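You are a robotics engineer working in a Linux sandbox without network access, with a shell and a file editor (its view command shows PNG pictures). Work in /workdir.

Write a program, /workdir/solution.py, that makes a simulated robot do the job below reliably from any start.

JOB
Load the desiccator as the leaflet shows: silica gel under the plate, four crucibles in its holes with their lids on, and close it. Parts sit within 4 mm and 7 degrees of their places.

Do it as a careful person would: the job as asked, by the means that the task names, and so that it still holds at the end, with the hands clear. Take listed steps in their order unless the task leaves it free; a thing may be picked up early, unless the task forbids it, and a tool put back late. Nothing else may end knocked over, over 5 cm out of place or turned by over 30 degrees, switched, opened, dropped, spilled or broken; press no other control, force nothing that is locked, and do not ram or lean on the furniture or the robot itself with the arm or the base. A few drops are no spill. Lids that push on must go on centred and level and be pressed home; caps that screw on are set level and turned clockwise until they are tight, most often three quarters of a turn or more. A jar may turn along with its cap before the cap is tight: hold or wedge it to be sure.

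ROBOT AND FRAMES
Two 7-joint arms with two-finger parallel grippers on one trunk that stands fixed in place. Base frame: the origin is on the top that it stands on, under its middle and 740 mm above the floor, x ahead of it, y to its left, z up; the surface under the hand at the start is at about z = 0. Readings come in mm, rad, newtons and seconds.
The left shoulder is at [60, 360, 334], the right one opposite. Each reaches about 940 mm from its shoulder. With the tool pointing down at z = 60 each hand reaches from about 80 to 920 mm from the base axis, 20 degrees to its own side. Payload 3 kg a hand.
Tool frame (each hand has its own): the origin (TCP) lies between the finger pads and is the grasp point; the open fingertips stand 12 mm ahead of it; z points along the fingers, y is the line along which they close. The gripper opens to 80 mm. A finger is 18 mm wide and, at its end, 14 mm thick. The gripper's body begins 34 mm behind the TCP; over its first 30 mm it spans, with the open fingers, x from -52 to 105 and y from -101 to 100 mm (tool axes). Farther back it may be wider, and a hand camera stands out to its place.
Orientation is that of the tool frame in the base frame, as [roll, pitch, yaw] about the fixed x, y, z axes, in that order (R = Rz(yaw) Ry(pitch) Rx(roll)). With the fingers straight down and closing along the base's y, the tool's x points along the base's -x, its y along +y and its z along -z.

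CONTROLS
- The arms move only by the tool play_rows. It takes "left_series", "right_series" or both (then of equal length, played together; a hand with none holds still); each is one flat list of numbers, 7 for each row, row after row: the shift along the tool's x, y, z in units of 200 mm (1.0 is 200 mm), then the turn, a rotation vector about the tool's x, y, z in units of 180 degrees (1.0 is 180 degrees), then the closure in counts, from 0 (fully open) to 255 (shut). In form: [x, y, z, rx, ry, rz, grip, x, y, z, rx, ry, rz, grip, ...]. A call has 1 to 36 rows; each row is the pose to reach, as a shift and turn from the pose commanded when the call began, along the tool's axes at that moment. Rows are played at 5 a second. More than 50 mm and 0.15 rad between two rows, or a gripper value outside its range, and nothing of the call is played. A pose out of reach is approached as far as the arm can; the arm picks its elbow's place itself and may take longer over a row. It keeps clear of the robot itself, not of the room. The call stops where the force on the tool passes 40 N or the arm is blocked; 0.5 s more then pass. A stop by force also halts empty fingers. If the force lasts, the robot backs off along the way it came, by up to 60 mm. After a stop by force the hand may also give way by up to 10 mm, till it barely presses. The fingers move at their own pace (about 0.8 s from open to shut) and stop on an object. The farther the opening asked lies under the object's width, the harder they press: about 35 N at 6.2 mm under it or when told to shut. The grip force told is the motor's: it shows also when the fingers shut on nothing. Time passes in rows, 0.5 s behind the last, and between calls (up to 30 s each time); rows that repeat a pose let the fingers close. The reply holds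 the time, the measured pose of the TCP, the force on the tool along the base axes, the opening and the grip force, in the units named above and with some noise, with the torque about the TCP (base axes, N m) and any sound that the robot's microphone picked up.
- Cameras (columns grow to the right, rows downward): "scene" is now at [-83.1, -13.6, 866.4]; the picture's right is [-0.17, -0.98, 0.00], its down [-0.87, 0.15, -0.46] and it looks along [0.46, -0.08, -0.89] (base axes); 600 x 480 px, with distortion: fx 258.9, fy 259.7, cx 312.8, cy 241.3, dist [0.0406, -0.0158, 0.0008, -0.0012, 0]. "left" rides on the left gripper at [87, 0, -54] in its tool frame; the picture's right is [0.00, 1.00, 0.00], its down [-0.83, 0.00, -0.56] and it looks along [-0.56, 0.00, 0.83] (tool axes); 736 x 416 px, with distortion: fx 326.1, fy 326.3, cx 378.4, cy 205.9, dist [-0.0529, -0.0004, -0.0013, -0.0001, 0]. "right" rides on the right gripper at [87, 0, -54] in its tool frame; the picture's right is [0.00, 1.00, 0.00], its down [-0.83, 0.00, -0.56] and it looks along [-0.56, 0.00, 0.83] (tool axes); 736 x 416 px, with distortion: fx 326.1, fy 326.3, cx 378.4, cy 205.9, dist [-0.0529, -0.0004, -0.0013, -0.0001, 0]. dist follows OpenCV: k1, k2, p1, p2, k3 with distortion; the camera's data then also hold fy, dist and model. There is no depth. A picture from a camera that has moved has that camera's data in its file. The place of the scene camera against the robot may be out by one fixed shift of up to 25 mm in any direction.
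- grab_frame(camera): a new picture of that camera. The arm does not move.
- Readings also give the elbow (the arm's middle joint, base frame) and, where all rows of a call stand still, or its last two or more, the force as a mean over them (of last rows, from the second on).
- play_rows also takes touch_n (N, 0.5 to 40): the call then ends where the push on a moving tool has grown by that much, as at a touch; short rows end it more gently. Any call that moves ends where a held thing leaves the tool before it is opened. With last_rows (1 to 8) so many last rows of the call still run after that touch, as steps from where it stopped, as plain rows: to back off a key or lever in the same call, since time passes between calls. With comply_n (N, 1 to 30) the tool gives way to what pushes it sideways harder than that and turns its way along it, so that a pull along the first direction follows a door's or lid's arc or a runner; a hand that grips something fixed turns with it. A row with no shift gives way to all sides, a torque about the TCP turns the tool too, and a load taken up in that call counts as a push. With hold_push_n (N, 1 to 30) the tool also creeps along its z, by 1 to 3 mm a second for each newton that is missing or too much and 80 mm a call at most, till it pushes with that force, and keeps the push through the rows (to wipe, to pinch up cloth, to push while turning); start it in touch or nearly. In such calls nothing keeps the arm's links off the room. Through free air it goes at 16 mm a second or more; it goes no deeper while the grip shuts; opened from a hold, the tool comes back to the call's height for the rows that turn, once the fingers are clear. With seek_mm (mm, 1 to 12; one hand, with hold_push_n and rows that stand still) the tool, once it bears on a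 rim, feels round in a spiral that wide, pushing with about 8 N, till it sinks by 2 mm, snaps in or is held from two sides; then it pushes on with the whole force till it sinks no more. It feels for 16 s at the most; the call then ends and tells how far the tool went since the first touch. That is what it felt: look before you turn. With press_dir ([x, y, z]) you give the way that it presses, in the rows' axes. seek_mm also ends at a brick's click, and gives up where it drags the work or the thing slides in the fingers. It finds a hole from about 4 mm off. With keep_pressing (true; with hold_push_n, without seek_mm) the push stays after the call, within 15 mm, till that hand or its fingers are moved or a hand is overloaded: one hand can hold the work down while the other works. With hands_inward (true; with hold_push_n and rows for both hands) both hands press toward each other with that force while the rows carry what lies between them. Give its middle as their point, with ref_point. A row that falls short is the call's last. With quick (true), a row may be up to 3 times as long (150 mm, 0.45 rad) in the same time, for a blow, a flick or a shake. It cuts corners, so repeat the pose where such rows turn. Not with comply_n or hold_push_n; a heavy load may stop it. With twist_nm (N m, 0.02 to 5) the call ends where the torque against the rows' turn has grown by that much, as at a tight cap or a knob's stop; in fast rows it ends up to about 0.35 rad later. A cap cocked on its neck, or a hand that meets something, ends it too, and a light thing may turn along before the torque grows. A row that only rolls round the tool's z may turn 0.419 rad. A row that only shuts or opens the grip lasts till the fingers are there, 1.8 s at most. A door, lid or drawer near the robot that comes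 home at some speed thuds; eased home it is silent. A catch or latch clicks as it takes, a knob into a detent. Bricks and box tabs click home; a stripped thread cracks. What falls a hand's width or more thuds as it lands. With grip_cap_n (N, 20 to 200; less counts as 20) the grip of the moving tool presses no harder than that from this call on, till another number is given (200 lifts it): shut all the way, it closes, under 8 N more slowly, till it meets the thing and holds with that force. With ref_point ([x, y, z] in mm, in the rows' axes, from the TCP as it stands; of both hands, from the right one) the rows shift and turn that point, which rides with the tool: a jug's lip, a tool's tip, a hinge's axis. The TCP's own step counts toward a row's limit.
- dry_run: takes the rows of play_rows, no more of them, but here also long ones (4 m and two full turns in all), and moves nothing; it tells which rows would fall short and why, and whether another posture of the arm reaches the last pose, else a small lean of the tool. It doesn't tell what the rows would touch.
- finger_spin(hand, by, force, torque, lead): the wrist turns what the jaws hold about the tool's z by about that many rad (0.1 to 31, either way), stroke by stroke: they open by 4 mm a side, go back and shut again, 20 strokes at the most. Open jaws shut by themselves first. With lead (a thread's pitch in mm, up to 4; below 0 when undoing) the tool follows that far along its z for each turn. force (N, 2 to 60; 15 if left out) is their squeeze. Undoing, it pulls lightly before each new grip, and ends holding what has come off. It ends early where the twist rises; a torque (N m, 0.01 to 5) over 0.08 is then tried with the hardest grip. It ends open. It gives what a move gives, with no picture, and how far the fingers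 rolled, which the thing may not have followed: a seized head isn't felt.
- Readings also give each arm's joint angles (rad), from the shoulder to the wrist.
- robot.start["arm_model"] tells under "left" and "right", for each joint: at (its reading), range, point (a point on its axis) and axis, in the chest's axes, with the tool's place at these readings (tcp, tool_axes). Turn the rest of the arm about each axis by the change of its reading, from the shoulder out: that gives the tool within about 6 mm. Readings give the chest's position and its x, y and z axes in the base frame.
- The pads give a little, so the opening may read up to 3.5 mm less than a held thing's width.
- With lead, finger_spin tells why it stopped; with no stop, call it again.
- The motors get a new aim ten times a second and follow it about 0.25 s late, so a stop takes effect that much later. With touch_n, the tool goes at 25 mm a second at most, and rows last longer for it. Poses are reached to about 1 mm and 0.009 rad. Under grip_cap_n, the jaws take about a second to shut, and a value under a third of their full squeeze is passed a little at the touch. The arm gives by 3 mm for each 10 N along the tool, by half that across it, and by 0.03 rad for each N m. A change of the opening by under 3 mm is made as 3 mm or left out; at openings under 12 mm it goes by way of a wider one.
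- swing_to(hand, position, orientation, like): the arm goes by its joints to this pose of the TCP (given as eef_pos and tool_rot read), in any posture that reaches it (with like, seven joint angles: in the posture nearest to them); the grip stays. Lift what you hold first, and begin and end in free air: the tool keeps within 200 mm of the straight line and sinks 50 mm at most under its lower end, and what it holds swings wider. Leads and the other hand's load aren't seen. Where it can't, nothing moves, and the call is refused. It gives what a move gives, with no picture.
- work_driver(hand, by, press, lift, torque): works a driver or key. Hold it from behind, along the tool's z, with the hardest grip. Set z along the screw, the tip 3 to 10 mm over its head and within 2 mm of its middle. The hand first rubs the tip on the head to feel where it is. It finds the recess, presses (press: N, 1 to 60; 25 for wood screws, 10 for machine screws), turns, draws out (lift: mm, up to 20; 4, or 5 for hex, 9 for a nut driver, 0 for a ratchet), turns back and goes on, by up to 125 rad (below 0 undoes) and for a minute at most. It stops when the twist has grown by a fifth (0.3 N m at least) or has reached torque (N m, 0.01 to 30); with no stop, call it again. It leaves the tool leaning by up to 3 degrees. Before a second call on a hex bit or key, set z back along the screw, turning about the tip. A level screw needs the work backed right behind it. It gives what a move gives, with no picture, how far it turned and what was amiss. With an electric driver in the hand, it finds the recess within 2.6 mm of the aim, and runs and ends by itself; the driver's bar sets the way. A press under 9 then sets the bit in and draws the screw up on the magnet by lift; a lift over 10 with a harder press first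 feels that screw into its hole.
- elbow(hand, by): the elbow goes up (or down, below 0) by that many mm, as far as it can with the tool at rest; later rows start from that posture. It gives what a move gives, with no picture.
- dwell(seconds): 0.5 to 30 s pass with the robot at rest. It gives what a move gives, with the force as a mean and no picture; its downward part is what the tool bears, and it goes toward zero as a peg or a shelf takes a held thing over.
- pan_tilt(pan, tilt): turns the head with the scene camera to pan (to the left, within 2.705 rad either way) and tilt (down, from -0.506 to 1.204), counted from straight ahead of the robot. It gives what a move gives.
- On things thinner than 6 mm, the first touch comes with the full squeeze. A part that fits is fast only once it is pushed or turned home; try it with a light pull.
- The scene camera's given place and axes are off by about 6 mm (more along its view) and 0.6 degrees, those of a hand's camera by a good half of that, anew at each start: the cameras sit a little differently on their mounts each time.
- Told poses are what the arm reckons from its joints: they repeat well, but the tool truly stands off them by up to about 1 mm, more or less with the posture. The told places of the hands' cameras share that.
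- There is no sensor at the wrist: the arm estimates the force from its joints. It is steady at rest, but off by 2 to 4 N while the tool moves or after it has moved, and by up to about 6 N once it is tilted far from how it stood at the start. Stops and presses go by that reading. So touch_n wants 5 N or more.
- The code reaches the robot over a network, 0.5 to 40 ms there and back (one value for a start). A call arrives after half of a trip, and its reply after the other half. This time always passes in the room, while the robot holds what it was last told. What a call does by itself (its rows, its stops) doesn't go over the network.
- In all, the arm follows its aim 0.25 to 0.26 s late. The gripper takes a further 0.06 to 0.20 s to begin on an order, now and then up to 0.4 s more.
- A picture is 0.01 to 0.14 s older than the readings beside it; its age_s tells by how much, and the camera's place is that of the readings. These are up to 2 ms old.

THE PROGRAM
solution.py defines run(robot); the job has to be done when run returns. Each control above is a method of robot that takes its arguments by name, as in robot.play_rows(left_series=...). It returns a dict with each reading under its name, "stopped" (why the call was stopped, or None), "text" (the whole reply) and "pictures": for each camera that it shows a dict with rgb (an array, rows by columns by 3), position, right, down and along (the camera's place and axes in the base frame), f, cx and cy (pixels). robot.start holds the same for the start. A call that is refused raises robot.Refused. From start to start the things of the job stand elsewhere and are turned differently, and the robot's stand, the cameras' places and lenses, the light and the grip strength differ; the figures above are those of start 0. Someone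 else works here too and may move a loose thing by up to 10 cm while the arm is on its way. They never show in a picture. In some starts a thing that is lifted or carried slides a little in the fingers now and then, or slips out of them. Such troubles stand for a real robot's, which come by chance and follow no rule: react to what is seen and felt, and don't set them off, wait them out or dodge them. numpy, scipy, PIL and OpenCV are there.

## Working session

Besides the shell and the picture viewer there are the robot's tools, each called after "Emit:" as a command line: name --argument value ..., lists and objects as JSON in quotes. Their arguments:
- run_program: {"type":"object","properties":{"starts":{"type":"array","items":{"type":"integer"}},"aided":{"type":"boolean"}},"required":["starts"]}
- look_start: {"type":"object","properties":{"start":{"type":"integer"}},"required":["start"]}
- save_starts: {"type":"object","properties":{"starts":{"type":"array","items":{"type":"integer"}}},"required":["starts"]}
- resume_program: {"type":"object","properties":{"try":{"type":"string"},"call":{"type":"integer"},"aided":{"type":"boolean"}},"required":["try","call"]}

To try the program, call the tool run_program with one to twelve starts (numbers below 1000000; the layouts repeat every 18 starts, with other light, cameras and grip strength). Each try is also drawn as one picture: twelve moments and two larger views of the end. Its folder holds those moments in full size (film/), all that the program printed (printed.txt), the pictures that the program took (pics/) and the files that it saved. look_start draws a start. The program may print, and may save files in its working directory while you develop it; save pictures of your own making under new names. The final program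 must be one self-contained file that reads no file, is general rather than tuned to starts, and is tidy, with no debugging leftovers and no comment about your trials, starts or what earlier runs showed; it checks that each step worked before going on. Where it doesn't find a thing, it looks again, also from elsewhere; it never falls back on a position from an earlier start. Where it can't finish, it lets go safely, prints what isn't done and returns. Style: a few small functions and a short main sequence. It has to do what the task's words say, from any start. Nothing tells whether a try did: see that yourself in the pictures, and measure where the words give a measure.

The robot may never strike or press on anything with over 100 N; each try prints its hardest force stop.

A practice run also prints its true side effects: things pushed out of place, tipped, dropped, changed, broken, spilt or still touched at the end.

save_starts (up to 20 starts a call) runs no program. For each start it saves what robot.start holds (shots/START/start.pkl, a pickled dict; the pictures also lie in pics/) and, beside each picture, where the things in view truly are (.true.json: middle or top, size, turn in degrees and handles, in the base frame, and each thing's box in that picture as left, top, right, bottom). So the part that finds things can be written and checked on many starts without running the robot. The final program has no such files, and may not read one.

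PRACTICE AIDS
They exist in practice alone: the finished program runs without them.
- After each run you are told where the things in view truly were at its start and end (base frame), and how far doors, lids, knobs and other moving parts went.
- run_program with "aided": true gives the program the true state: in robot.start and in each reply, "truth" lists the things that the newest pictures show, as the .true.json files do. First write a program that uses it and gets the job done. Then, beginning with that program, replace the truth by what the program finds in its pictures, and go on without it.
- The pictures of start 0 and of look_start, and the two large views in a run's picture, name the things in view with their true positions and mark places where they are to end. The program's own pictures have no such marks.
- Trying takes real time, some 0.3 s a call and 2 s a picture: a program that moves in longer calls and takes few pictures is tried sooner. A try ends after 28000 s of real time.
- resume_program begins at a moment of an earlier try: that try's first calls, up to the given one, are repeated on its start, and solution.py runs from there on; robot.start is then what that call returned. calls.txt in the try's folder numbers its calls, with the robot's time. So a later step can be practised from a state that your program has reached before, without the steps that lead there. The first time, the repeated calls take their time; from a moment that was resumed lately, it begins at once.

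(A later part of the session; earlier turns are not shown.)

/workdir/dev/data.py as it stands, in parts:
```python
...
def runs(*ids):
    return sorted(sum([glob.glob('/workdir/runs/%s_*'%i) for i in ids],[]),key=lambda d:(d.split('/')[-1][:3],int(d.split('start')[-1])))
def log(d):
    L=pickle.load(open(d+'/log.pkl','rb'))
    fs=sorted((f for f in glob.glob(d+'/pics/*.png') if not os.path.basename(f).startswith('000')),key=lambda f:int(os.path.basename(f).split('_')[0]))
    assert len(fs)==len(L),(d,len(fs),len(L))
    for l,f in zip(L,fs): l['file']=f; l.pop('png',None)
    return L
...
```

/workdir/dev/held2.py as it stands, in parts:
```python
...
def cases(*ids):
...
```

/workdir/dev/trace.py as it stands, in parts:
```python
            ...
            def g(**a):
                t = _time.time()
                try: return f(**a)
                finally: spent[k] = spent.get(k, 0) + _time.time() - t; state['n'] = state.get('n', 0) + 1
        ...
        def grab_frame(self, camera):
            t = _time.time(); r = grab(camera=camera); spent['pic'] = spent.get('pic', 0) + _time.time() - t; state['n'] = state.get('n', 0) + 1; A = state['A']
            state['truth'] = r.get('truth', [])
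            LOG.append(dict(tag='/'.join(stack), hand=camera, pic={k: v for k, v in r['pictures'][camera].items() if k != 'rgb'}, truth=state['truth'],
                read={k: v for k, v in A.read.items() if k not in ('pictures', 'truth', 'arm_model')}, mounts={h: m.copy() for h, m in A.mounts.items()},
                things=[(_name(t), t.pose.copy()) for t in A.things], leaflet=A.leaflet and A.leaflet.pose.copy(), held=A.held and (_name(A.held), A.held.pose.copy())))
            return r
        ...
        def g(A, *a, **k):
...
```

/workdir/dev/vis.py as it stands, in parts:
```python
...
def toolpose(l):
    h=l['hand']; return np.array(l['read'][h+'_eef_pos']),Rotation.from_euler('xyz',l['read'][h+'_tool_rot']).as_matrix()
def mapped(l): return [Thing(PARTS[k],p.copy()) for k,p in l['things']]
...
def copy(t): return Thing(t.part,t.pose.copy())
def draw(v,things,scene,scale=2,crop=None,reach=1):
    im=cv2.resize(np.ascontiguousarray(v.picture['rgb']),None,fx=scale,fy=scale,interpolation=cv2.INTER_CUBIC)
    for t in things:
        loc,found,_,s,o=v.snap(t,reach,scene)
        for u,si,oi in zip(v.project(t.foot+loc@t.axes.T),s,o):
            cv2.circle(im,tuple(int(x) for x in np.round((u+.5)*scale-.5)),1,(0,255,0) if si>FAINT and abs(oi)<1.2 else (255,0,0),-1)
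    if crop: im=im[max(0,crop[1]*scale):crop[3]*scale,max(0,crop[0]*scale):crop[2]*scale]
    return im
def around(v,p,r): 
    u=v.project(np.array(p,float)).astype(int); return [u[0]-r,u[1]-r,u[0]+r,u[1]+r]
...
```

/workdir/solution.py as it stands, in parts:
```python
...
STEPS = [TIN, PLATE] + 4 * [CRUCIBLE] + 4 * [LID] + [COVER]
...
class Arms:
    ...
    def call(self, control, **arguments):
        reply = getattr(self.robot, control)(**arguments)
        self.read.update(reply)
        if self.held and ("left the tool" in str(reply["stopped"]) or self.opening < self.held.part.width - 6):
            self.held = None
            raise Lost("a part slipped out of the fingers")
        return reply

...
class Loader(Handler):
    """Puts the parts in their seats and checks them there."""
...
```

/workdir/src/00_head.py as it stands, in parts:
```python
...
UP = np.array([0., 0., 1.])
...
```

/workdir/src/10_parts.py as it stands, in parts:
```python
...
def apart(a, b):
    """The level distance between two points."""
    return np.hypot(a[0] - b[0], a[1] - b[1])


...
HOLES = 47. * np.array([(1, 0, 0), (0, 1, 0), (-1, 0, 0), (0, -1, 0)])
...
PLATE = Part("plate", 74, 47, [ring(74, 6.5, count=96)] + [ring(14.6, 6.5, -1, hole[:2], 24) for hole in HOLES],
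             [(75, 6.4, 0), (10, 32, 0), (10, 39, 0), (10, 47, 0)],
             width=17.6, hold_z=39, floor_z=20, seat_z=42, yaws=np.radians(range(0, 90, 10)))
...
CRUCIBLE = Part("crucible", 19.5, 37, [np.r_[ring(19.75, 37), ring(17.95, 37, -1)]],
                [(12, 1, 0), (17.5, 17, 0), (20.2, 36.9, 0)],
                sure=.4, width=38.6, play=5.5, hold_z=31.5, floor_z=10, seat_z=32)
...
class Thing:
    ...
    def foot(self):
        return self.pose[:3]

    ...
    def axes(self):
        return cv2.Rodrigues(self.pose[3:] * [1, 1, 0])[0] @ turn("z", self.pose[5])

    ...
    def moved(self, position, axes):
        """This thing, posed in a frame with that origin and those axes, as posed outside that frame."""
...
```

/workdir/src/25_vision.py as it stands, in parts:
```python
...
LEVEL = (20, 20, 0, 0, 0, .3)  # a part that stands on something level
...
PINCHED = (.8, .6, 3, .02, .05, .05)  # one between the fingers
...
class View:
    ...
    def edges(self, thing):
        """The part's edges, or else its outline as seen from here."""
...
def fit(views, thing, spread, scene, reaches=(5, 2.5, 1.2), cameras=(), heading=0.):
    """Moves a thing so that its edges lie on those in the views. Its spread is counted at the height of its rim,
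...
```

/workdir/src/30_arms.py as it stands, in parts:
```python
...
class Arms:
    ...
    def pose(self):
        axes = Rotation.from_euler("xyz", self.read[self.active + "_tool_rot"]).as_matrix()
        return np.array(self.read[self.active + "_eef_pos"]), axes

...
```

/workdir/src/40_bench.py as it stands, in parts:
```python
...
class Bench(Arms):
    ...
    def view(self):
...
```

```bash
cd /workdir && cut -c1-200 runs/021_start7/out.txt | head -40; python - <<'E'
import sys; sys.path.insert(0,'/workdir/dev')
from vis import *
for d in runs('019','021','026'):
    try: L=log(d)
    except Exception: continue
    prev={}
    s=[]
    for i,l in enumerate(L):
        T=[t for t in l['truth'] if t['name']=='crucible' and t['tilt']>=3 and t['tilt']<20]
        if T: s.append((i,l['tag'].split('/')[-2:],[(t['tilt'],t['centre']) for t in T]))
    if s: print(d); [print('   ',x) for x in s[:4]+s[-1:]]
E
```

```text
mounts [-0.5  2.  -5.4 -0.3  0.3  0.1] [ 3.2  1.   5.  -0.1 -0.1 -0. ]
survey t61 12 pic 11 call 49  []
pick tin [525.1 216.2   0. ] l lean 0 w56.2 t87
   lower tin dz 29.1  held [ 2.2 -0.1 25.6] [0. 0.] (array([ 1.3,  0.3, -1.4]), 0)
   sits 0 tin [0.  1.2 0. ] tilt 0 true [0. 1.] 0 pic 15
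!! close_in plate [351.9 151.8   0. ] None pic 17
pick plate [351.2 151.9   0. ] l lean 0 w17.6 t130
   lower plate dz 0.3  held [-0.  -0.1 41.9] [-0.   0.2] (array([-0.2,  0.4, -0.5]), 0)
   sits 1 plate [-0.4 -0.3  0. ] tilt 0 true [0. 0.] 0 pic 21
pick crucible [435.2 384.5   0. ] l lean -0 w37.8 t158
   lower crucible dz 0.8  held [-0.1  0.4 34.6] [ 0.7 -0.3] (array([ 1.2,  0.4, -0.1]), 0)
   sits 2 crucible [ 0. -0.  0.] tilt 0 true [-0. -0.] 0 pic 25
pick crucible [186.9 235.5   0. ] r lean -0 w37.4 t194
   lower crucible dz 0.0  held [ 1.   1.1 34.2] [ 1.3 -0.8] (array([-0.5,  1. ,  0.6]), 0)
   sits 3 crucible [-0.1 -0.1  0. ] tilt 0 true [ 0.1 -0.2] 0 pic 29
pick crucible [167.4 167.3   0. ] r lean -0 w38.2 t223
   lower crucible dz -0.2  held [-1.9  1.3 34.6] [0.6 0.1] (array([-0. , -0.1,  0.3]), 0)
   sits 4 crucible [ 0.  -0.1  0. ] tilt 0 true [0. 0.] 0 pic 33
pick crucible [331.2 442.4   0. ] l lean -0 w37.4 t258
   lower crucible dz 1.4 touch held [ 0.8  0.6 33. ] [1.5 0.5] (array([ 1.8, -1. , -1.1]), 0)
   sits 5 crucible [-0.3 -0.1  0. ] tilt 0 true [ 0.5 -1.9] 6 pic 37
pick lid [ 210.8 -211.6    0. ] l lean -0 w10.5 t296
   lower lid dz 0.8  held [ 1.   0.5 22.9] [3.3 0.2] (array([ 1.7,  0.6, -0.4]), 0)
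   sits 6 lid [0.3 0.3 0. ] tilt 0 true [1. 0.] 0 pic 44
pick lid [204.5   5.9   0. ] l lean -0 w10.9 t322
   lower lid dz 0.1  held [ 0.1 -0.3 23.8] [3.  0.4] (array([-0.4,  0.7, -0.5]), 0)
   sits 7 lid [0.4 0.6 0. ] tilt 0 true [0. 1.] 0 pic 48
pick lid [ 489.7 -423.4    0. ] r lean -0 w10.5 t353
   lower lid dz -0.3  held [ 0.7  1.5 24.8] [ 1.5 -0.7] (array([-0.8, -0.9,  0.7]), 0)
   sits 8 lid [-0.   0.8  0. ] tilt 0 true [-1.  1.] 0 pic 52
pick lid [ 277.2 -330.     0. ] l lean -0 w10.9 t387
   lower lid dz 1.0  held [ 0.5  0.6 23.3] [1.7 0.9] (array([ 2.3, -0.7, -1.1]), 0)
   sits 9 lid [1.4 0.  0. ] tilt 0 true [1. 2.] 1 pic 56
pick cover [ 426.9 -261.8    0. ] l lean -0 w33.5 t416
   lower cover dz 0.5  held [-0.5 -0.7 70. ] [-0.1  0.2] (array([ 0.2,  1.2, -0.1]), 0)
   sits 10 cover [-0.5  0.1  0. ] tilt 0 true [0. 1.] 0 pic 63
END placed 11 t430 real 360 cpu 20 {'play_rows': 167, 'swing_to': 125, 'dry_run': 3, 'pic': 40} pics 64
/workdir/runs/021_start7
    (37, ['sits:crucible', 'look_in'], [(6, [374.0, -79.0, 51.0])])
    (38, ['sits:crucible', 'look_in'], [(6, [374.0, -79.0, 51.0])])
    (39, ['sits:crucible', 'look_in'], [(6, [374.0, -79.0, 51.0])])
    (40, ['sits:crucible', 'look_in'], [(6, [374.0, -79.0, 51.0])])
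    (55, ['put_in', 'look_in'], [(6, [374.0, -79.0, 51.0])])
/workdir/runs/026_start14
    (40, ['put_in', 'look_in'], [(6, [371.0, -153.0, 220.0])])
    (41, ['sits:crucible', 'look_in'], [(8, [337.0, -186.0, 52.0])])
    (42, ['sits:crucible', 'look_in'], [(8, [337.0, -186.0, 52.0])])
    (43, ['sits:crucible', 'look_in'], [(8, [337.0, -186.0, 52.0])])
    (73, ['sits:cover', 'look_in'], [(5, [337.0, -186.0, 51.0])])
/workdir/runs/026_start15
    (30, ['sits:crucible', 'look_in'], [(3, [318.0, -110.0, 51.0])])
    (31, ['pick:crucible', 'close_in:crucible'], [(3, [318.0, -110.0, 51.0])])
    (32, ['pick:crucible', 'close_in:crucible'], [(3, [318.0, -110.0, 51.0])])
    (33, ['put_in', 'look_in'], [(3, [318.0, -110.0, 51.0])])
    (51, ['put_in', 'look_in'], [(3, [318.0, -110.0, 51.0])])
```

```bash
cd /workdir && cat > dev/held4.py <<'E'
import sys; sys.path.insert(0,'/workdir/dev')
from held2 import *
ims=[]; R=[]
for d,i,l,th,t,ax,mid in cases('019','021','026'):
    if th.kind!='crucible' or th.tilt>.2: continue
    v=view(l); g=copy(th); fit([v],g,PINCHED,[],heading=np.arctan2(-ax[0,1],ax[1,1]))
    e0=(mid(th)-t['centre'])@ax; e1=(mid(g)-t['centre'])@ax; ch=(g.foot+37*g.axes[:,2]-th.foot-37*th.axes[:,2])@ax
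    R.append(np.r_[e0,e1,ch])
    if abs(ch).max()>1.5:
        print(d.split('/')[-1],i,'nominal err',e0.round(1),'felt err',e1.round(1),'rim change',ch.round(1),'w',l['read'][l['hand']+'_grip_width'],t['tilt'],np.degrees(g.tilt).round(1))
        if len(ims)<6 and ('start7' in d or 'start10' in d or 'start3' in d): ims.append(draw(v,[g],[],3,around(v,g.foot+30*UP,90)))
R=np.array(R); print(R.mean(0),R.std(0))
cv2.imwrite('tmp.png',np.vstack([np.hstack((ims+[0*ims[0]]*6)[k:k+3]) for k in (0,3)])[...,::-1])
E
python dev/held4.py
```

```text
021_start7 36 nominal err [-0.8  0.1  0.9] felt err [-1.   0.4 -0.6] rim change [ 0.4  0.4 -1.5] w 37.4 0 2.0
021_start9 34 nominal err [ 0.9 -0.6  0. ] felt err [ 2.3 -1.   1.6] rim change [ 1.3 -0.4  1.5] w 38.7 1 0.5
021_start10 35 nominal err [-0.5  0.2 -0.2] felt err [-1.1 -0.6  1.7] rim change [ 0.6 -1.1  1.9] w 38.6 0 3.7
[ 0.25 -0.08  0.08  0.09 -0.12  0.15  0.1   0.01  0.08] [0.78 0.57 0.47 0.75 0.74 0.56 0.35 0.65 0.52]Traceback (most recent call last):
  File "/workdir/dev/held4.py", line 13, in <module>
    cv2.imwrite('tmp.png',np.vstack([np.hstack((ims+[0*ims[0]]*6)[k:k+3]) for k in (0,3)])[...,::-1])
                                     ~~~~~~~~~^^^^^^^^^^^^^^^^^^^^^^^^^^^
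    return _nx.concatenate(arrs, 1, dtype=dtype, casting=casting)
           ~~~~~~~~~~~~~~~^^^^^^^^^^^^^^^^^^^^^^^^^^^^^^^^^^^^^^^
ValueError: all the input array dimensions except for the concatenation axis must match exactly, but along dimension 0, the array at index 0 has size 540 and the array at index 1 has size 513
```

View /workdir/tmp.png

```text
The path /workdir/tmp.png does not exist. Please provide a valid path.
```

```bash
cd /workdir && python - <<'E'
import sys; sys.path.insert(0,'/workdir/dev')
from vis import *
L=log('/workdir/runs/021_start7')
for i in range(20,39):
    l=L[i]
    if 'look_in' not in l['tag']: continue
    M=mapped(L[i+1]); b=next(t for t in M if t.kind=='bowl'); p=[t for t in M if t.kind=='plate']
    T={t['name']:t for t in l['truth']}
    print(i,l['tag'][-25:],l['hand'],'yaw',np.degrees(np.arctan2(toolpose(l)[1][1,0],toolpose(l)[1][0,0])).round(),'bowl',b.foot[:2],T['glass desiccator']['centre'],'plate',p and (p[0].foot-b.foot)[:2],p and np.degrees(p[0].pose[5]).round(1),T.get('porcelain plate',{}).get('centre'),T.get('porcelain plate',{}).get('yaw'))
print([t['centre'] for t in L[38]['truth'] if t['name']=='crucible'])
ims=[]
for i in (36,37):
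    v=view(L[i]); M=mapped(L[i+1]); th=[t for t in M if t.kind in('bowl','plate') or t.kind=='crucible' and t.foot[2]>3]
    if L[i]['held']: 
        h=Thing(CRUCIBLE,L[i]['held'][1]).moved(*toolpose(L[i])); th=[t for t in th if t.kind!='crucible' or any(apart(t.foot,m.foot)<3 for m in mapped(L[i]))]+[h]
    ims.append(draw(v,th,th,2,[190,0,560,416]))
cv2.imwrite('tmp.png',np.hstack(ims)[...,::-1])
E
```

```text
20 load/put_in/look_in left yaw -15.0 bowl [414.63 -56.85] [414.0, -58.0, 46.0] plate [-0.96 -0.53] -61.5 [415.0, -58.0, 216.0] -16.0
21 load/sits:plate/look_in left yaw -15.0 bowl [414.55 -56.5 ] [414.0, -58.0, 46.0] plate [-0.41 -0.29] -61.3 [414.0, -58.0, 66.0] -16.0
24 load/put_in/look_in left yaw -62.0 bowl [414.73 -56.59] [414.0, -58.0, 46.0] plate [-0.23 -0.26] -61.1 [414.0, -58.0, 66.0] -16.0
25 oad/sits:crucible/look_in left yaw -62.0 bowl [414.62 -56.56] [414.0, -58.0, 46.0] plate [-0.11  0.57] -60.7 [414.0, -57.0, 66.0] -16.0
28 load/put_in/look_in right yaw 30.0 bowl [415.76 -56.79] [414.0, -58.0, 46.0] plate [-0.25  0.45] -60.8 [414.0, -57.0, 66.0] -16.0
29 oad/sits:crucible/look_in right yaw 30.0 bowl [415.74 -56.79] [414.0, -58.0, 46.0] plate [0.26 1.01] -60.4 [414.0, -57.0, 66.0] -16.0
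32 load/put_in/look_in right yaw 119.0 bowl [415.74 -56.58] [414.0, -58.0, 46.0] plate [0.41 1.01] -60.5 [414.0, -57.0, 66.0] -16.0
33 oad/sits:crucible/look_in right yaw 118.0 bowl [414.73 -55.33] [413.0, -57.0, 46.0] plate [0.52 1.17] -60.6 [414.0, -55.0, 66.0] -16.0
36 load/put_in/look_in left yaw -152.0 bowl [414.11 -54.82] [413.0, -57.0, 46.0] plate [0.73 1.48] -60.8 [414.0, -55.0, 66.0] -16.0
37 oad/sits:crucible/look_in left yaw -151.0 bowl [413.88 -55.11] [413.0, -57.0, 46.0] plate [2.03 1.36] -421.9 [415.0, -55.0, 66.0] -15.0
38 oad/sits:crucible/look_in left yaw -151.0 bowl [413.92 -55.14] [413.0, -57.0, 46.0] plate [2.05 1.37] -60.5 [415.0, -55.0, 66.0] -15.0
[[392.0, -15.0, 50.0], [374.0, -79.0, 51.0], [456.0, -32.0, 51.0], [438.0, -96.0, 50.0]]
```

View /workdir/tmp.png

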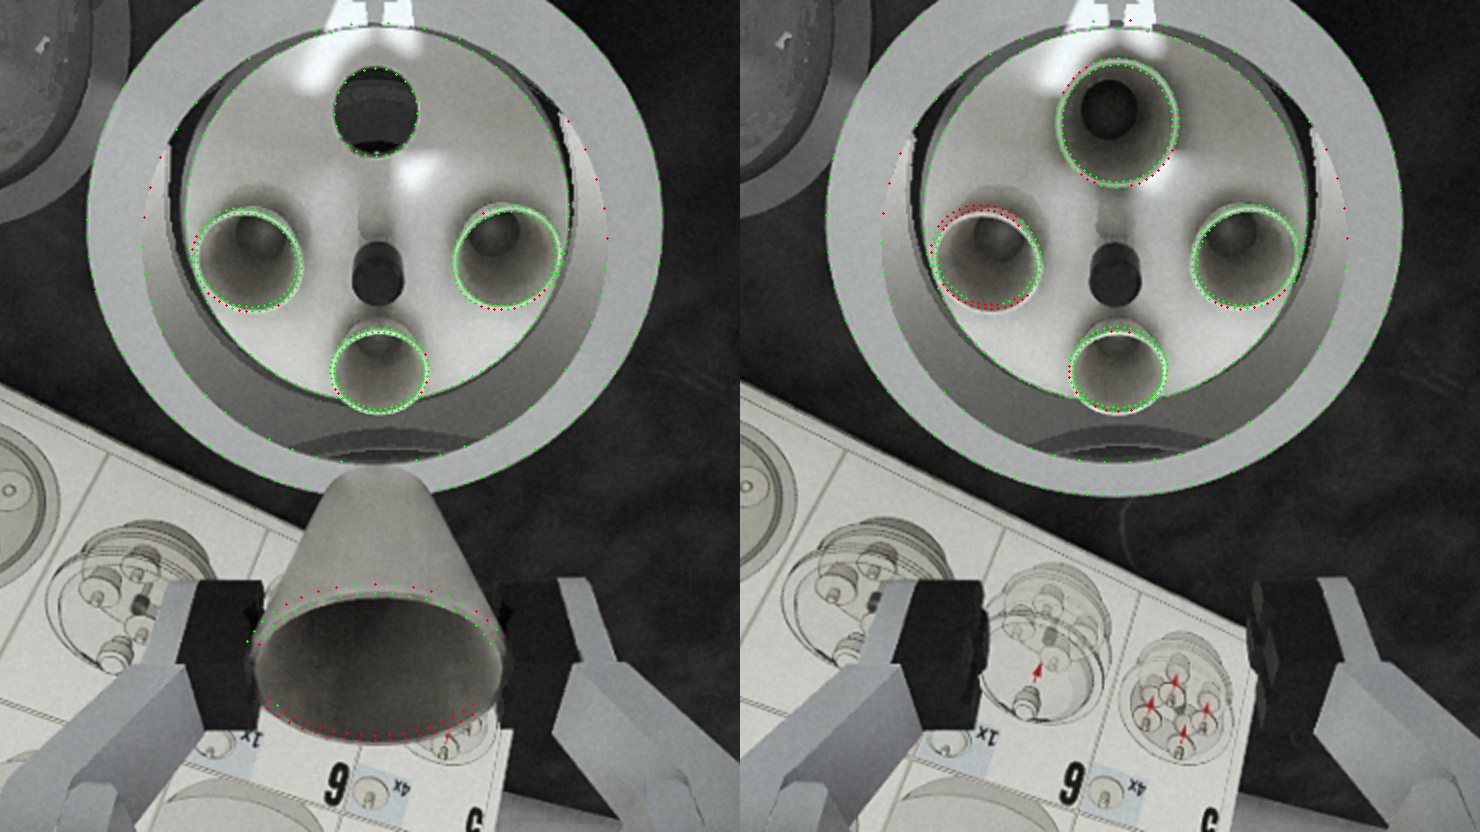

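```bash
cd /workdir && cat > dev/aim.py <<'E'
import sys; sys.path.insert(0,'/workdir/dev')
from vis import *
from dataclasses import replace
def rack(plate,crs):
    rims=[]
    for c in crs:
        h=min(HOLES,key=lambda h:apart(plate.foot+plate.axes@h,c.foot)); rims.append(CRUCIBLE.edges[0]+[*h[:2],-10,0,0,0])
    return Thing(replace(PLATE,edges=PLATE.edges+rims),plate.pose)
R=[]
for d in runs(*sys.argv[1:]):
    try: L=log(d)
    except Exception: continue
    print(d.split('/')[-1])
    for i,l in enumerate(L[:-2]):
        if not(l['held'] and l['held'][0]=='crucible' and 'put_in' in l['tag'] and 'sits' in L[i+1]['tag']): continue
        n=L[i+1]; M0=mapped(L[i+1]); new=M0[-1]; plate=next(t for t in M0 if t.kind=='plate'); others=[t for t in M0[:-1] if t.kind=='crucible' and t.foot[2]>3]
        h=min(HOLES,key=lambda h:apart(plate.foot+plate.axes@h,new.foot)); aim=new.foot.copy()
        v=view(n); p0=plate.pose.copy(); r=rack(plate,others); fit([v],r,(2,2,0,0,0,.05),[t for t in M0])
        fit([v],new,LEVEL,M0); seat=plate.foot+plate.axes@h; ax=toolpose(n)[1]
        T=[t for t in n['truth'] if t['name']=='crucible']; t=min(T,key=lambda t:np.linalg.norm(t['centre']-new.foot-18*UP))
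        e=((new.foot-aim)@ax)[:2]; off=((new.foot-seat)@ax)[:2]; R.append([*e,np.linalg.norm(off),t['tilt']])
        print('  ',i,l['hand'][0],'aim err',e.round(1),'hole moved',((seat-aim)@ax)[:2].round(1),'rim off',off.round(1),'-> %.1f'%np.degrees(np.linalg.norm(off)/20.5),'true',t['tilt'],'felt-nominal',(Thing(CRUCIBLE,l['held'][1]).foot).round(1))
R=np.array(R); print(R.mean(0),R.std(0))
E
python dev/aim.py 019 021 026
```

```text
019_start0
   25 l aim err [-0.3 -0.1] hole moved [-0.2 -0.1] rim off [-0.1 -0. ] -> 0.2 true 0 felt-nominal [ 0.1  0.  34.4]
   29 l aim err [3.  1.7] hole moved [2.9 1.3] rim off [0.1 0.4] -> 1.2 true 1 felt-nominal [ 1.1 -0.7 34. ]
   33 l aim err [-0.4 -0.4] hole moved [-0.3 -0.9] rim off [-0.1  0.4] -> 1.2 true 1 felt-nominal [ 0.1 -0.3 35.2]
   37 l aim err [-0.  -0.3] hole moved [-0.1 -0. ] rim off [ 0.  -0.2] -> 0.6 true 0 felt-nominal [ 0.4 -0.1 34.2]
019_start1
   22 r aim err [-0.1 -1.6] hole moved [-0.2 -1.2] rim off [ 0.  -0.4] -> 1.1 true 2 felt-nominal [ 0.8  0.5 34.2]
   26 r aim err [ 0.3 -0.8] hole moved [-0.4 -0. ] rim off [ 0.7 -0.8] -> 3.0 true 2 felt-nominal [-0.7  0.5 34.6]
   30 l aim err [-0.7  0.9] hole moved [-0.8  0.5] rim off [0.  0.4] -> 1.2 true 1 felt-nominal [ 0.5  0.1 34.8]
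   34 l aim err [ 0.7 -0. ] hole moved [ 1.1 -0.8] rim off [-0.3  0.7] -> 2.3 true 0 felt-nominal [-0.1 -0.2 34.2]
019_start2
   22 l aim err [-0.5  0. ] hole moved [-0.6  0.1] rim off [ 0.  -0.1] -> 0.3 true 0 felt-nominal [ 0.1  0.3 35.3]
   26 l aim err [-0.  -0.4] hole moved [-0.  -0.5] rim off [-0.   0.1] -> 0.3 true 0 felt-nominal [-0.3 -0.7 35.1]
   30 l aim err [ 0.3 -0.3] hole moved [ 0.5 -0.2] rim off [-0.2 -0.1] -> 0.6 true 0 felt-nominal [-0.2  0.  33.8]
   34 r aim err [-0.5  0.3] hole moved [-0.5  0.3] rim off [-0.   0.1] -> 0.2 true 1 felt-nominal [-0.2 -0.  35. ]
019_start3
   23 l aim err [ 0.4 -0.1] hole moved [ 0.5 -0.4] rim off [-0.1  0.3] -> 1.0 true 1 felt-nominal [ 0.1 -0.5 34.8]
   27 l aim err [-0.  -0.2] hole moved [-0.  -0.2] rim off [-0. -0.] -> 0.0 true 1 felt-nominal [ 0.7  0.2 35.1]
   31 l aim err [ 1.3 -0.1] hole moved [ 0.8 -0. ] rim off [ 0.4 -0.1] -> 1.2 true 1 felt-nominal [-0.1  0.1 34.3]
   38 l aim err [-0.4 -0.1] hole moved [-0.2 -0.1] rim off [-0.2 -0. ] -> 0.5 true 0 felt-nominal [ 0.6  0.  34.6]
019_start4
   22 l aim err [-0.  -0.3] hole moved [-0.1 -0.2] rim off [ 0.1 -0.2] -> 0.5 true 0 felt-nominal [-0.2  0.6 34.4]
   26 l aim err [ 1.6 -0.7] hole moved [ 1.7 -1.1] rim off [-0.2  0.3] -> 1.0 true 1 felt-nominal [ 0.1  0.2 34. ]
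   30 l aim err [-1.3 -0.2] hole moved [-1.3  0. ] rim off [-0.  -0.3] -> 0.8 true 0 felt-nominal [-0.4 -0.2 34.7]
   34 r aim err [1.4 2.4] hole moved [1.5 2.3] rim off [-0.1  0.1] -> 0.3 true 2 felt-nominal [ 0.3 -1.1 34.1]
019_start5
021_start5
   22 r aim err [-1.7  0.1] hole moved [-1.6  0.3] rim off [-0.1 -0.2] -> 0.7 true 1 felt-nominal [-0.  -0.2 35.4]
   26 r aim err [ 0.  -0.3] hole moved [ 0.2 -0.4] rim off [-0.2  0.1] -> 0.6 true 0 felt-nominal [-0.1 -0.6 33.8]
   30 r aim err [-0.4 -0.9] hole moved [-0.3 -1.1] rim off [-0.1  0.2] -> 0.7 true 1 felt-nominal [-0.2  0.2 34.2]
   34 l aim err [-0.4  0.2] hole moved [ 0.  -0.2] rim off [-0.4  0.3] -> 1.4 true 0 felt-nominal [ 0.8  0.3 34.2]
021_start6
   22 l aim err [-0.8  0.5] hole moved [-0.8  0.3] rim off [0.  0.2] -> 0.6 true 0 felt-nominal [ 0.2  0.3 34.7]
   26 r aim err [-0.3  0.8] hole moved [-0.4  0.1] rim off [0.1 0.7] -> 2.0 true 2 felt-nominal [ 0.3  0.2 35.6]
   30 l aim err [-0.3 -0.4] hole moved [-0.5  0.1] rim off [ 0.2 -0.5] -> 1.3 true 0 felt-nominal [ 0.6  0.4 34.7]
   37 l aim err [0.7 1.2] hole moved [0.9 1.1] rim off [-0.2  0.1] -> 0.7 true 0 felt-nominal [-0.   0.  34.4]
021_start7
   24 l aim err [-0.7 -0.5] hole moved [-0.7 -0.6] rim off [0.  0.1] -> 0.3 true 0 felt-nominal [-0.5  0.1 35. ]
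   28 r aim err [ 0.9 -1. ] hole moved [ 1.2 -1.1] rim off [-0.2  0.2] -> 0.8 true 0 felt-nominal [ 0.3 -0.5 33.6]
   32 r aim err [2.  0.2] hole moved [2.5 0.3] rim off [-0.4 -0.1] -> 1.3 true 0 felt-nominal [-0.2 -0.2 33.9]
   36 l aim err [-0.2 -0.3] hole moved [-0.3 -2. ] rim off [0.1 1.6] -> 4.5 true 6 felt-nominal [ 0.7  0.5 35. ]
021_start8
   22 l aim err [-0.9 -0. ] hole moved [-0.9 -0. ] rim off [-0.  0.] -> 0.1 true 0 felt-nominal [-0.7  0.2 34.7]
   26 l aim err [ 0.3 -0.2] hole moved [ 0.7 -0.1] rim off [-0.4 -0.1] -> 1.2 true 1 felt-nominal [-0.4  0.4 33.9]
   33 l aim err [-0.5 -1.8] hole moved [-1.  -1.5] rim off [ 0.5 -0.3] -> 1.5 true 0 felt-nominal [ 0.2  0.  34. ]
   40 l aim err [ 0. -0.] hole moved [ 0.3 -0. ] rim off [-0.3 -0. ] -> 0.8 true 0 felt-nominal [ 0.4 -0.  34.3]
021_start9
   22 l aim err [ 0.3 -0.2] hole moved [ 0.1 -0.2] rim off [ 0.1 -0. ] -> 0.4 true 1 felt-nominal [-0.4  0.  35. ]
   26 r aim err [-0.6 -0.9] hole moved [-0.7 -1.1] rim off [0.1 0.1] -> 0.4 true 0 felt-nominal [-0.5 -0.2 34.9]
   30 r aim err [0.4 0.2] hole moved [0.7 0.2] rim off [-0.3  0. ] -> 0.8 true 1 felt-nominal [ 0.  -0.1 35.5]
   37 r aim err [1.3 0.3] hole moved [ 1.7 -0.1] rim off [-0.4  0.4] -> 1.5 true 0 felt-nominal [-0.3  0.1 35.2]
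021_start10
   31 r aim err [-1.8  0.9] hole moved [-1.7  0.8] rim off [-0.1  0.1] -> 0.4 true 0 felt-nominal [ 0.2 -0.1 35. ]
   35 r aim err [ 1.5 -1.7] hole moved [ 1.7 -1.6] rim off [-0.2 -0.1] -> 0.7 true 0 felt-nominal [ 0.1  0.4 34.7]
   39 l aim err [0.5 2.6] hole moved [0.7 2.7] rim off [-0.2 -0.1] -> 0.6 true 1 felt-nominal [-0.3  0.1 34.1]
   43 r aim err [ 0.4 -0.2] hole moved [ 0.6 -0.4] rim off [-0.2  0.2] -> 0.8 true 0 felt-nominal [-0.4 -0.1 35.2]
026_start11
   22 r aim err [0.1 0.1] hole moved [-0.1  0.2] rim off [ 0.2 -0.1] -> 0.6 true 1 felt-nominal [-0.6  0.2 34.1]
   26 r aim err [-0.1 -0.2] hole moved [-0.  -0.3] rim off [-0.1  0.1] -> 0.3 true 0 felt-nominal [-0.  -0.4 34.2]
   30 r aim err [-0.4  1. ] hole moved [-0.   0.6] rim off [-0.4  0.4] -> 1.6 true 2 felt-nominal [ 0.4 -0.1 34.1]
   34 l aim err [-0.4  0.8] hole moved [-0.4  1.1] rim off [ 0.  -0.3] -> 0.8 true 0 felt-nominal [ 0.   0.1 34.8]
026_start12
   31 l aim err [-0.  -0.7] hole moved [ 0.2 -0.8] rim off [-0.2  0.1] -> 0.6 true 0 felt-nominal [-0.3 -0.3 34.2]
   35 l aim err [0.  0.4] hole moved [0.3 0.4] rim off [-0.3  0. ] -> 0.7 true 1 felt-nominal [-0.   0.4 34. ]
   39 r aim err [ 0.3 -0.2] hole moved [ 0.  -0.2] rim off [ 0.3 -0. ] -> 0.7 true 0 felt-nominal [-0.1 -0.3 34.7]
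   46 l aim err [-1.4  0.1] hole moved [-1.2 -0.2] rim off [-0.1  0.2] -> 0.7 true 0 felt-nominal [-0.2 -0.1 34.4]
026_start13
   22 r aim err [1.1 2.9] hole moved [1.2 3.1] rim off [-0.1 -0.1] -> 0.5 true 1 felt-nominal [ 0.1  0.2 34.8]
   26 l aim err [ 0.2 -0.4] hole moved [-0.1 -0.7] rim off [0.3 0.4] -> 1.3 true 1 felt-nominal [-0.3 -0.2 34.7]
   30 l aim err [-0.1 -0.2] hole moved [ 0.4 -0.1] rim off [-0.4 -0.1] -> 1.3 true 0 felt-nominal [ 0.2 -0.1 34.6]
   34 r aim err [0.4 2.8] hole moved [0.9 2.9] rim off [-0.5 -0.1] -> 1.4 true 1 felt-nominal [ 0.9 -0.3 34.9]
026_start14
   22 r aim err [-1.  0.] hole moved [-1.   0.1] rim off [ 0. -0.] -> 0.1 true 0 felt-nominal [-0.2 -0.9 34.9]
   26 l aim err [-0.6  1.5] hole moved [-0.4  1.6] rim off [-0.2 -0.2] -> 0.7 true 0 felt-nominal [-0.7 -1.  34.8]
   30 l aim err [0.4 1.2] hole moved [0.7 1.3] rim off [-0.3 -0.1] -> 0.9 true 0 felt-nominal [ 0.1 -0.5 35. ]
   40 l aim err [0.5 0.6] hole moved [ 0.9 -1.8] rim off [-0.4  2.4] -> 6.8 true 8 felt-nominal [ 0.  -0.7 34.5]
026_start15
   25 l aim err [0.4 0.2] hole moved [ 0.6 -0.2] rim off [-0.3  0.3] -> 1.2 true 0 felt-nominal [-0.4  0.1 34.9]
   29 r aim err [-2.   0.9] hole moved [-1.3  0.3] rim off [-0.6  0.6] -> 2.4 true 3 felt-nominal [ 0.7 -0.6 34.9]
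   33 l aim err [ 0.1 -0.4] hole moved [ 0.  -0.2] rim off [ 0.  -0.2] -> 0.6 true 0 felt-nominal [-0.1  0.1 34.6]
   40 l aim err [-0.7 -0.3] hole moved [-0.5 -0.2] rim off [-0.1 -0.1] -> 0.4 true 1 felt-nominal [ 0.3  1.  34.4]
026_start16
   32 r aim err [-1.6 -0.4] hole moved [-1.3 -0.1] rim off [-0.3 -0.3] -> 1.1 true 1 felt-nominal [ 0.   0.  34.3]
   36 r aim err [-0.9  0.1] hole moved [-0.9 -0.3] rim off [-0.   0.4] -> 1.1 true 1 felt-nominal [ 0.1  0.3 34.6]
   40 l aim err [-1.9 -0.1] hole moved [-1.6 -0.1] rim off [-0.3 -0.1] -> 1.0 true 1 felt-nominal [-0.1 -0.3 34.7]
   44 l aim err [ 0.5 -0.5] hole moved [ 0.7 -1. ] rim off [-0.2  0.5] -> 1.6 true 1 felt-nominal [-0.1  0.2 34.3]
026_start17
   22 r aim err [-0.6 -0.1] hole moved [-0.4  0.1] rim off [-0.2 -0.1] -> 0.7 true 0 felt-nominal [-0.3 -0.  33.7]
   26 l aim err [-0.5  0.4] hole moved [-0.4  0.2] rim off [-0.1  0.2] -> 0.6 true 0 felt-nominal [ 0.  -0.3 34.4]
   30 l aim err [-0.5 -0.9] hole moved [-0.4 -0.9] rim off [-0.1  0.1] -> 0.3 true 1 felt-nominal [-0.1 -0.2 35.3]
   34 r aim err [-1.5  0.3] hole moved [-1.1  0.5] rim off [-0.3 -0.1] -> 1.0 true 1 felt-nominal [ 0.1  0.3 34.3]
026_start36
   25 l aim err [-0.8 -0. ] hole moved [-0.4 -0.1] rim off [-0.4  0.1] -> 1.2 true 1 felt-nominal [ 0.6 -0.5 34. ]
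   29 l aim err [-0.2  0.2] hole moved [-0. -0.] rim off [-0.2  0.2] -> 0.7 true 0 felt-nominal [ 0.2  0.1 34.5]
   33 l aim err [-0.1 -0.4] hole moved [ 0.2 -0.3] rim off [-0.3 -0.1] -> 0.9 true 0 felt-nominal [ 0.2  0.8 34.4]
   37 l aim err [-0.7 -0.5] hole moved [-0.5 -0.5] rim off [-0.2  0. ] -> 0.5 true 0 felt-nominal [-0.4  0.4 34.8]
[-0.1   0.08  0.36  0.71] [0.88 0.88 0.34 1.24]
```

```bash
cd /workdir && python - <<'E'
s=open('dev/aim.py').read()
s=s.replace("v=view(n); p0","before=plate.foot+plate.axes@h; b=M0[0]; b0=b.foot.copy(); v=view(n); fit([v],b,LEVEL,M0); p0")
s=s.replace("print('  ',i,l['hand'][0],'aim err',e.round(1),'hole moved',((seat-aim)@ax)[:2].round(1)","R[-1]+=[*((aim-before)@ax)[:2],*((seat-before)@ax)[:2]]\n        if max(abs(np.array(R[-1][4:])))>1.3: print('  ',i,l['hand'][0],'hand off',((aim-before)@ax)[:2].round(1),'bowl moved',((b.foot-b0)@ax)[:2].round(1),'hole moved',((seat-before)@ax)[:2].round(1),'cam out' if (before-b0)@ax[:,0]>0 else 'cam in'")
s=s.replace(",'felt-nominal',(Thing(CRUCIBLE,l['held'][1]).foot).round(1)",",np.round(l['read'][l['hand']+'_joint angles'],1)")
open('dev/aim.py','w').write(s)
E
python dev/aim.py 019 021 026
```

```text
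019_start0
   29 l hand off [-0.3  0.3] bowl moved [0.7 0.4] hole moved [2.6 1.6] cam out rim off [0.1 0.4] -> 1.2 true 1 [ 1.   0.2  0.   2.1 -0.   0.9  1.1]
019_start1
019_start2
019_start3
019_start4
   26 l hand off [-0.2 -0.2] bowl moved [ 0.3 -0.4] hole moved [ 1.5 -1.3] cam out rim off [-0.2  0.3] -> 1.0 true 1 [ 1.1  0.2 -0.   2.1  0.   0.9  0.6]
   34 r hand off [-0.  -0.8] bowl moved [0.1 0.1] hole moved [1.5 1.6] cam out rim off [-0.1  0.1] -> 0.3 true 2 [ 0.7 -0.4 -0.1  2.8 -0.   0.8 -2. ]
019_start5
021_start5
   22 r hand off [ 0.3 -0.6] bowl moved [-0.3  0.4] hole moved [-1.3 -0.3] cam out rim off [-0.1 -0.2] -> 0.7 true 1 [ 0.5 -0.2  0.4  2.6  0.1  0.8 -3.1]
   30 r hand off [ 0.4 -0.3] bowl moved [ 0.3 -0.2] hole moved [ 0.1 -1.5] cam out rim off [-0.1  0.2] -> 0.7 true 1 [ 0.7 -0.2  0.1  2.6  0.   0.8  0.1]
021_start6
021_start7
   32 r hand off [-0.5 -0.2] bowl moved [ 1.6 -0.3] hole moved [2.  0.1] cam out rim off [-0.4 -0.1] -> 1.3 true 0 [-0.5 -0.3  1.2  2.4  0.4  0.8  1.5]
   36 l hand off [-0.3  0.5] bowl moved [ 0.3 -0.1] hole moved [-0.6 -1.5] cam out rim off [0.1 1.6] -> 4.5 true 6 [ 0.8  0.1  0.1  2.2 -0.   0.8  1.4]
021_start8
   26 l hand off [ 0.7 -0.4] bowl moved [ 0.3 -0. ] hole moved [ 1.4 -0.5] cam out rim off [-0.4 -0.1] -> 1.2 true 1 [ 0.7  0.1  0.5  2.2 -0.1  0.8  0.5]
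   33 l hand off [0.1 0.2] bowl moved [-0.6 -0.7] hole moved [-0.9 -1.3] cam in rim off [ 0.5 -0.3] -> 1.5 true 0 [ 1.3  0.1 -0.1  2.2  0.   0.8 -1.2]
021_start9
021_start10
   31 r hand off [0.2 0.3] bowl moved [-0.8 -0.5] hole moved [-1.5  1.1] cam out rim off [-0.1  0.1] -> 0.4 true 0 [ 1.9 -0.8 -1.1  2.7 -0.9  1.1 -2.5]
   35 r hand off [0.1 0.3] bowl moved [ 0.1 -0.3] hole moved [ 1.9 -1.3] cam out rim off [-0.2 -0.1] -> 0.7 true 0 [ 0.8 -0.4 -0.   2.7 -0.   0.8  1.5]
   39 l hand off [0.2 0. ] bowl moved [0.5 1.6] hole moved [0.9 2.7] cam out rim off [-0.2 -0.1] -> 0.6 true 1 [ 1.9  0.1 -0.8  2.2  0.1  0.8  1.7]
026_start11
026_start12
   46 l hand off [-0.5 -0.2] bowl moved [-0.2  0.1] hole moved [-1.8 -0.4] cam out rim off [-0.1  0.2] -> 0.7 true 0 [ 1.8  0.4 -0.7  1.9  0.3  0.9  1.7]
026_start13
   22 r hand off [ 0.4 -0.5] bowl moved [0.8 0.5] hole moved [1.6 2.6] cam out rim off [-0.1 -0.1] -> 0.5 true 1 [ 1.2 -0.1 -0.4  2.5 -0.1  0.8 -1.5]
   34 r hand off [-0.3  0.1] bowl moved [0.7 1.2] hole moved [0.6 3. ] cam out rim off [-0.5 -0.1] -> 1.3 true 1 [ 0.7 -0.1  0.1  2.5  0.   0.8 -0.1]
026_start14
   26 l hand off [ 0.5 -0.3] bowl moved [0.6 0. ] hole moved [0.  1.3] cam out rim off [-0.2 -0.1] -> 0.6 true 0 [ 1.1  0.3 -0.1  2.   0.   0.9 -1.3]
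   40 l hand off [-0.1  0.5] bowl moved [0. 0.] hole moved [ 0.9 -1.3] cam out rim off [-0.4  2.4] -> 6.8 true 8 [ 1.3  0.3 -0.3  2.   0.1  0.9  1.7]
026_start15
026_start16
   32 r hand off [-0.9  0.1] bowl moved [-0.8  0. ] hole moved [-2.2 -0. ] cam out rim off [-0.3 -0.3] -> 1.1 true 1 [ 0.8 -0.4 -0.1  2.7 -0.   0.8 -1.5]
026_start17
   34 r hand off [-0.3  0.4] bowl moved [ 0. -0.] hole moved [-1.4  0.8] cam out rim off [-0.3 -0.1] -> 1.0 true 1 [ 2.  -0.8 -1.2  2.6 -0.8  1.1  0.6]
026_start36
[-0.1   0.08  0.36  0.71 -0.02 -0.01 -0.01 -0.03] [0.88 0.88 0.34 1.24 0.31 0.29 0.87 0.87]
```

```bash
cd /workdir && for s in 13 16 12; do grep -E 'mounts|crucible' runs/026_start$s/out.txt | cut -c1-170; done; sed -n 1,200p runs/026_start13/calls.txt | sed -n 84,104p | cut -c1-220
```

```text
mounts [ 2.3 -1.5 -0.3  0.1  0.1 -0.1] [-0.7 -0.4 -2.9 -0.4 -0.1 -0.3]
pick crucible [268.7 207.1   0. ] r lean -0 w38.1 t138
   lower crucible dz 0.6  held [-0.4 -0.7 34.5] [1.1 0.6] (array([-0.3, -0.2, -0.5]), 0)
   sits 2 crucible [-0.  0.  0.] tilt 0 true [ 0.4 -0.2] 1 pic 23
pick crucible [471.1 329.    0. ] l lean -0 w38.3 t170
   lower crucible dz 0.6  held [-0.3  0.1 34.4] [ 1.7 -0.1] (array([ 0.3,  0.3, -0.6]), 0)
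   sits 3 crucible [0.2 0.2 0. ] tilt 0 true [0.4 0.1] 1 pic 27
pick crucible [368.6 436.7   0. ] l lean 0 w38.6 t198
   lower crucible dz 0.2  held [ 0.2  0.6 34.6] [ 0.6 -0.1] (array([0.6, 0.3, 0.2]), 0)
   sits 4 crucible [ 0. -0.  0.] tilt 0 true [-0.7 -0.2] 0 pic 31
pick crucible [92.6 90.6  0. ] r lean 0 w37.8 t234
   lower crucible dz 0.7 touch held [ 0.3 -1.7 34.7] [0.2 0.7] (array([-0.5, -0.5, -0.6]), 1)
   sits 5 crucible [0.3 0.3 0. ] tilt 0 true [ 0.1 -0.6] 1 pic 35
mounts [ 1.6  4.   2.7 -0.3 -0.1  0.3] [-1.7  2.7  2.4 -0.2 -0.  -0.1]
pick crucible [175.5 219.    0. ] r lean -0 w38.4 t200
   lower crucible dz 0.3  held [-0.6 -0.6 34. ] [ 0.5 -0.3] (array([ 1.3, -0.2, -0.6]), 1)
   sits 2 crucible [-0.2  0.2  0. ] tilt 0 true [-0.7 -0.4] 1 pic 33
pick crucible [330.  189.4   0. ] r lean -0 w38.6 t224
   lower crucible dz 1.3  held [ 0.3 -0.6 35.6] [1.4 0.4] (array([ 1.1,  0. , -0.7]), 1)
   sits 3 crucible [0.1 0.1 0. ] tilt 0 true [ 0.1 -0.4] 1 pic 37
pick crucible [ 555.6 -152.6    0. ] l lean -0 w38.6 t257
   lower crucible dz 0.2  held [-0.5 -0.2 35. ] [-0.   0.2] (array([ 0.5, -0.1, -0.4]), 0)
   sits 4 crucible [ 0.2 -0.2  0. ] tilt 0 true [-0.4  0.3] 1 pic 41
pick crucible [414.3  59.1   0. ] l lean -0 w38.6 t282
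   lower crucible dz 0.2  held [-0.3  0.  34.8] [0.9 0.3] (array([ 0. , -0.3,  0.8]), 0)
   sits 5 crucible [0.1 0.1 0. ] tilt 0 true [1.  0.2] 1 pic 45
mounts [ 0.4 -0.2 -1.8  0.2 -0.   0. ] [ 1.8  3.3  9.5 -0.6  0.3  0. ]
pick crucible [578.3 146.3   0. ] l lean -0 w38.1 t132
   lower crucible dz 1.7  held [-0.5 -0.2 34.3] [0.4 0. ] (array([0.5, 0.4, 0. ]), 0)
   lower crucible dz 1.2  held [-0.5 -0.  34.9] [ 0.5 -0.1] (array([0.4, 0.7, 0.5]), 0)
   lower crucible dz 1.5  held [-0.5 -0.2 34.8] [ 0.6 -0.1] (array([-0.2,  0.6,  0.1]), 0)
   lower crucible dz 1.3  held [-0.5 -0.2 34.9] [ 0.5 -0.1] (array([-0.2,  0.7,  0.7]), 0)
   lower crucible dz 0.5  held [-0.3 -0.1 34.4] [0.2 0.2] (array([ 0.4,  0.5, -0.4]), 0)
pick crucible [319.3  80.3   0. ] l lean 0 w38.4 t237
   lower crucible dz 0.4  held [-0.5 -0.2 34.2] [0.5 0.1] (array([ 0.5,  1.3, -0.2]), 0)
   sits 2 crucible [-0.1  0.1  0. ] tilt 0 true [-0.6 -0.1] 0 pic 32
pick crucible [213.5  18.    0. ] l lean 0 w38.1 t267
   lower crucible dz -0.1  held [ 0.1 -0.3 34.3] [0.7 0.1] (array([-0.5,  0.5,  0.1]), 0)
   sits 3 crucible [-0.1 -0.1  0. ] tilt 0 true [0.1 0.5] 1 pic 36
pick crucible [165.9 213.2   0. ] r lean 0 w38.4 t303
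   lower crucible dz 0.7  held [-0.6 -0.  34.4] [ 0.3 -0.2] (array([ 0.8,  0.1, -0.5]), 0)
   sits 4 crucible [ 0.1 -0.1  0. ] tilt 0 true [-0.4  1.1] 0 pic 40
pick crucible [336.6 -25.9   0. ] l lean -30 w38.8 t333
   lower crucible dz -0.1  held [-16.    0.5  31.1] [29.3 -0.7] (array([-0.4,  0.4, -0.4]), 1)
pick crucible [400.1   0.8   0. ] l lean 0 w37.7 t356
   lower crucible dz 1.0  held [-0.4 -0.3 33.6] [0.3 0.5] (array([ 1.2, -0.4, -0.1]), 0)
   sits 5 crucible [-0.1 -0.1  0. ] tilt 0 true [ 0.1 -0.6] 0 pic 47
84 121.0 s play_rows
85 122.6 s play_rows
86 123.7 s play_rows
87 125.2 s play_rows
88 126.1 s play_rows
89 126.1 s grab_frame
90 128.4 s swing_to
91 130.0 s swing_to
92 130.0 s dry_run
93 131.1 s play_rows
94 131.1 s grab_frame
95 132.5 s play_rows
96 132.5 s grab_frame
97 134.4 s play_rows
98 135.8 s play_rows
99 137.5 s play_rows
100 139.1 s swing_to
101 139.1 s dry_run
102 139.1 s grab_frame
103 140.9 s play_rows
104 145.4 s play_rows
```

```bash
cd /workdir && cat > dev/probe_push.py <<'E'

ORDER = [0, 1, 2, 3, 4, 5]
_put = Loader.put_in
def put_in(A, step):
    if STEPS[step] is not CRUCIBLE: return _put(A, step)
    f = open('push.txt', 'a'); call = A.call
    def traced(control, **k):
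        r = call(control, **k)
        if control == 'play_rows':
            T = A.robot.grab_frame(camera=A.active).get('truth', []); p, ax = A.pose()
            c = [t for t in T if t['name'] == 'crucible' and apart(t['centre'], p) < 15]
            print(step, A.active[0], 'tcp', p.round(1), 'rot', np.degrees(ax[:2, 2]).round(1), 'w', A.opening, 'F', r[A.active + '_force'], [(t['name'][:5], t['centre'], t['tilt'], t['yaw']) for t in c + [t for t in T if t['name'] in ('porcelain plate', 'glass desiccator')]], r['stopped'] and 'STOP', file=f, flush=True)
        return r
    A.call = traced
    try: return _put(A, step)
    finally: del A.call
Loader.put_in = put_in
E
cat old/src_ctx5/*.py dev/probe_push.py dev/trace.py > solution.py
```

```text
(no output)
```

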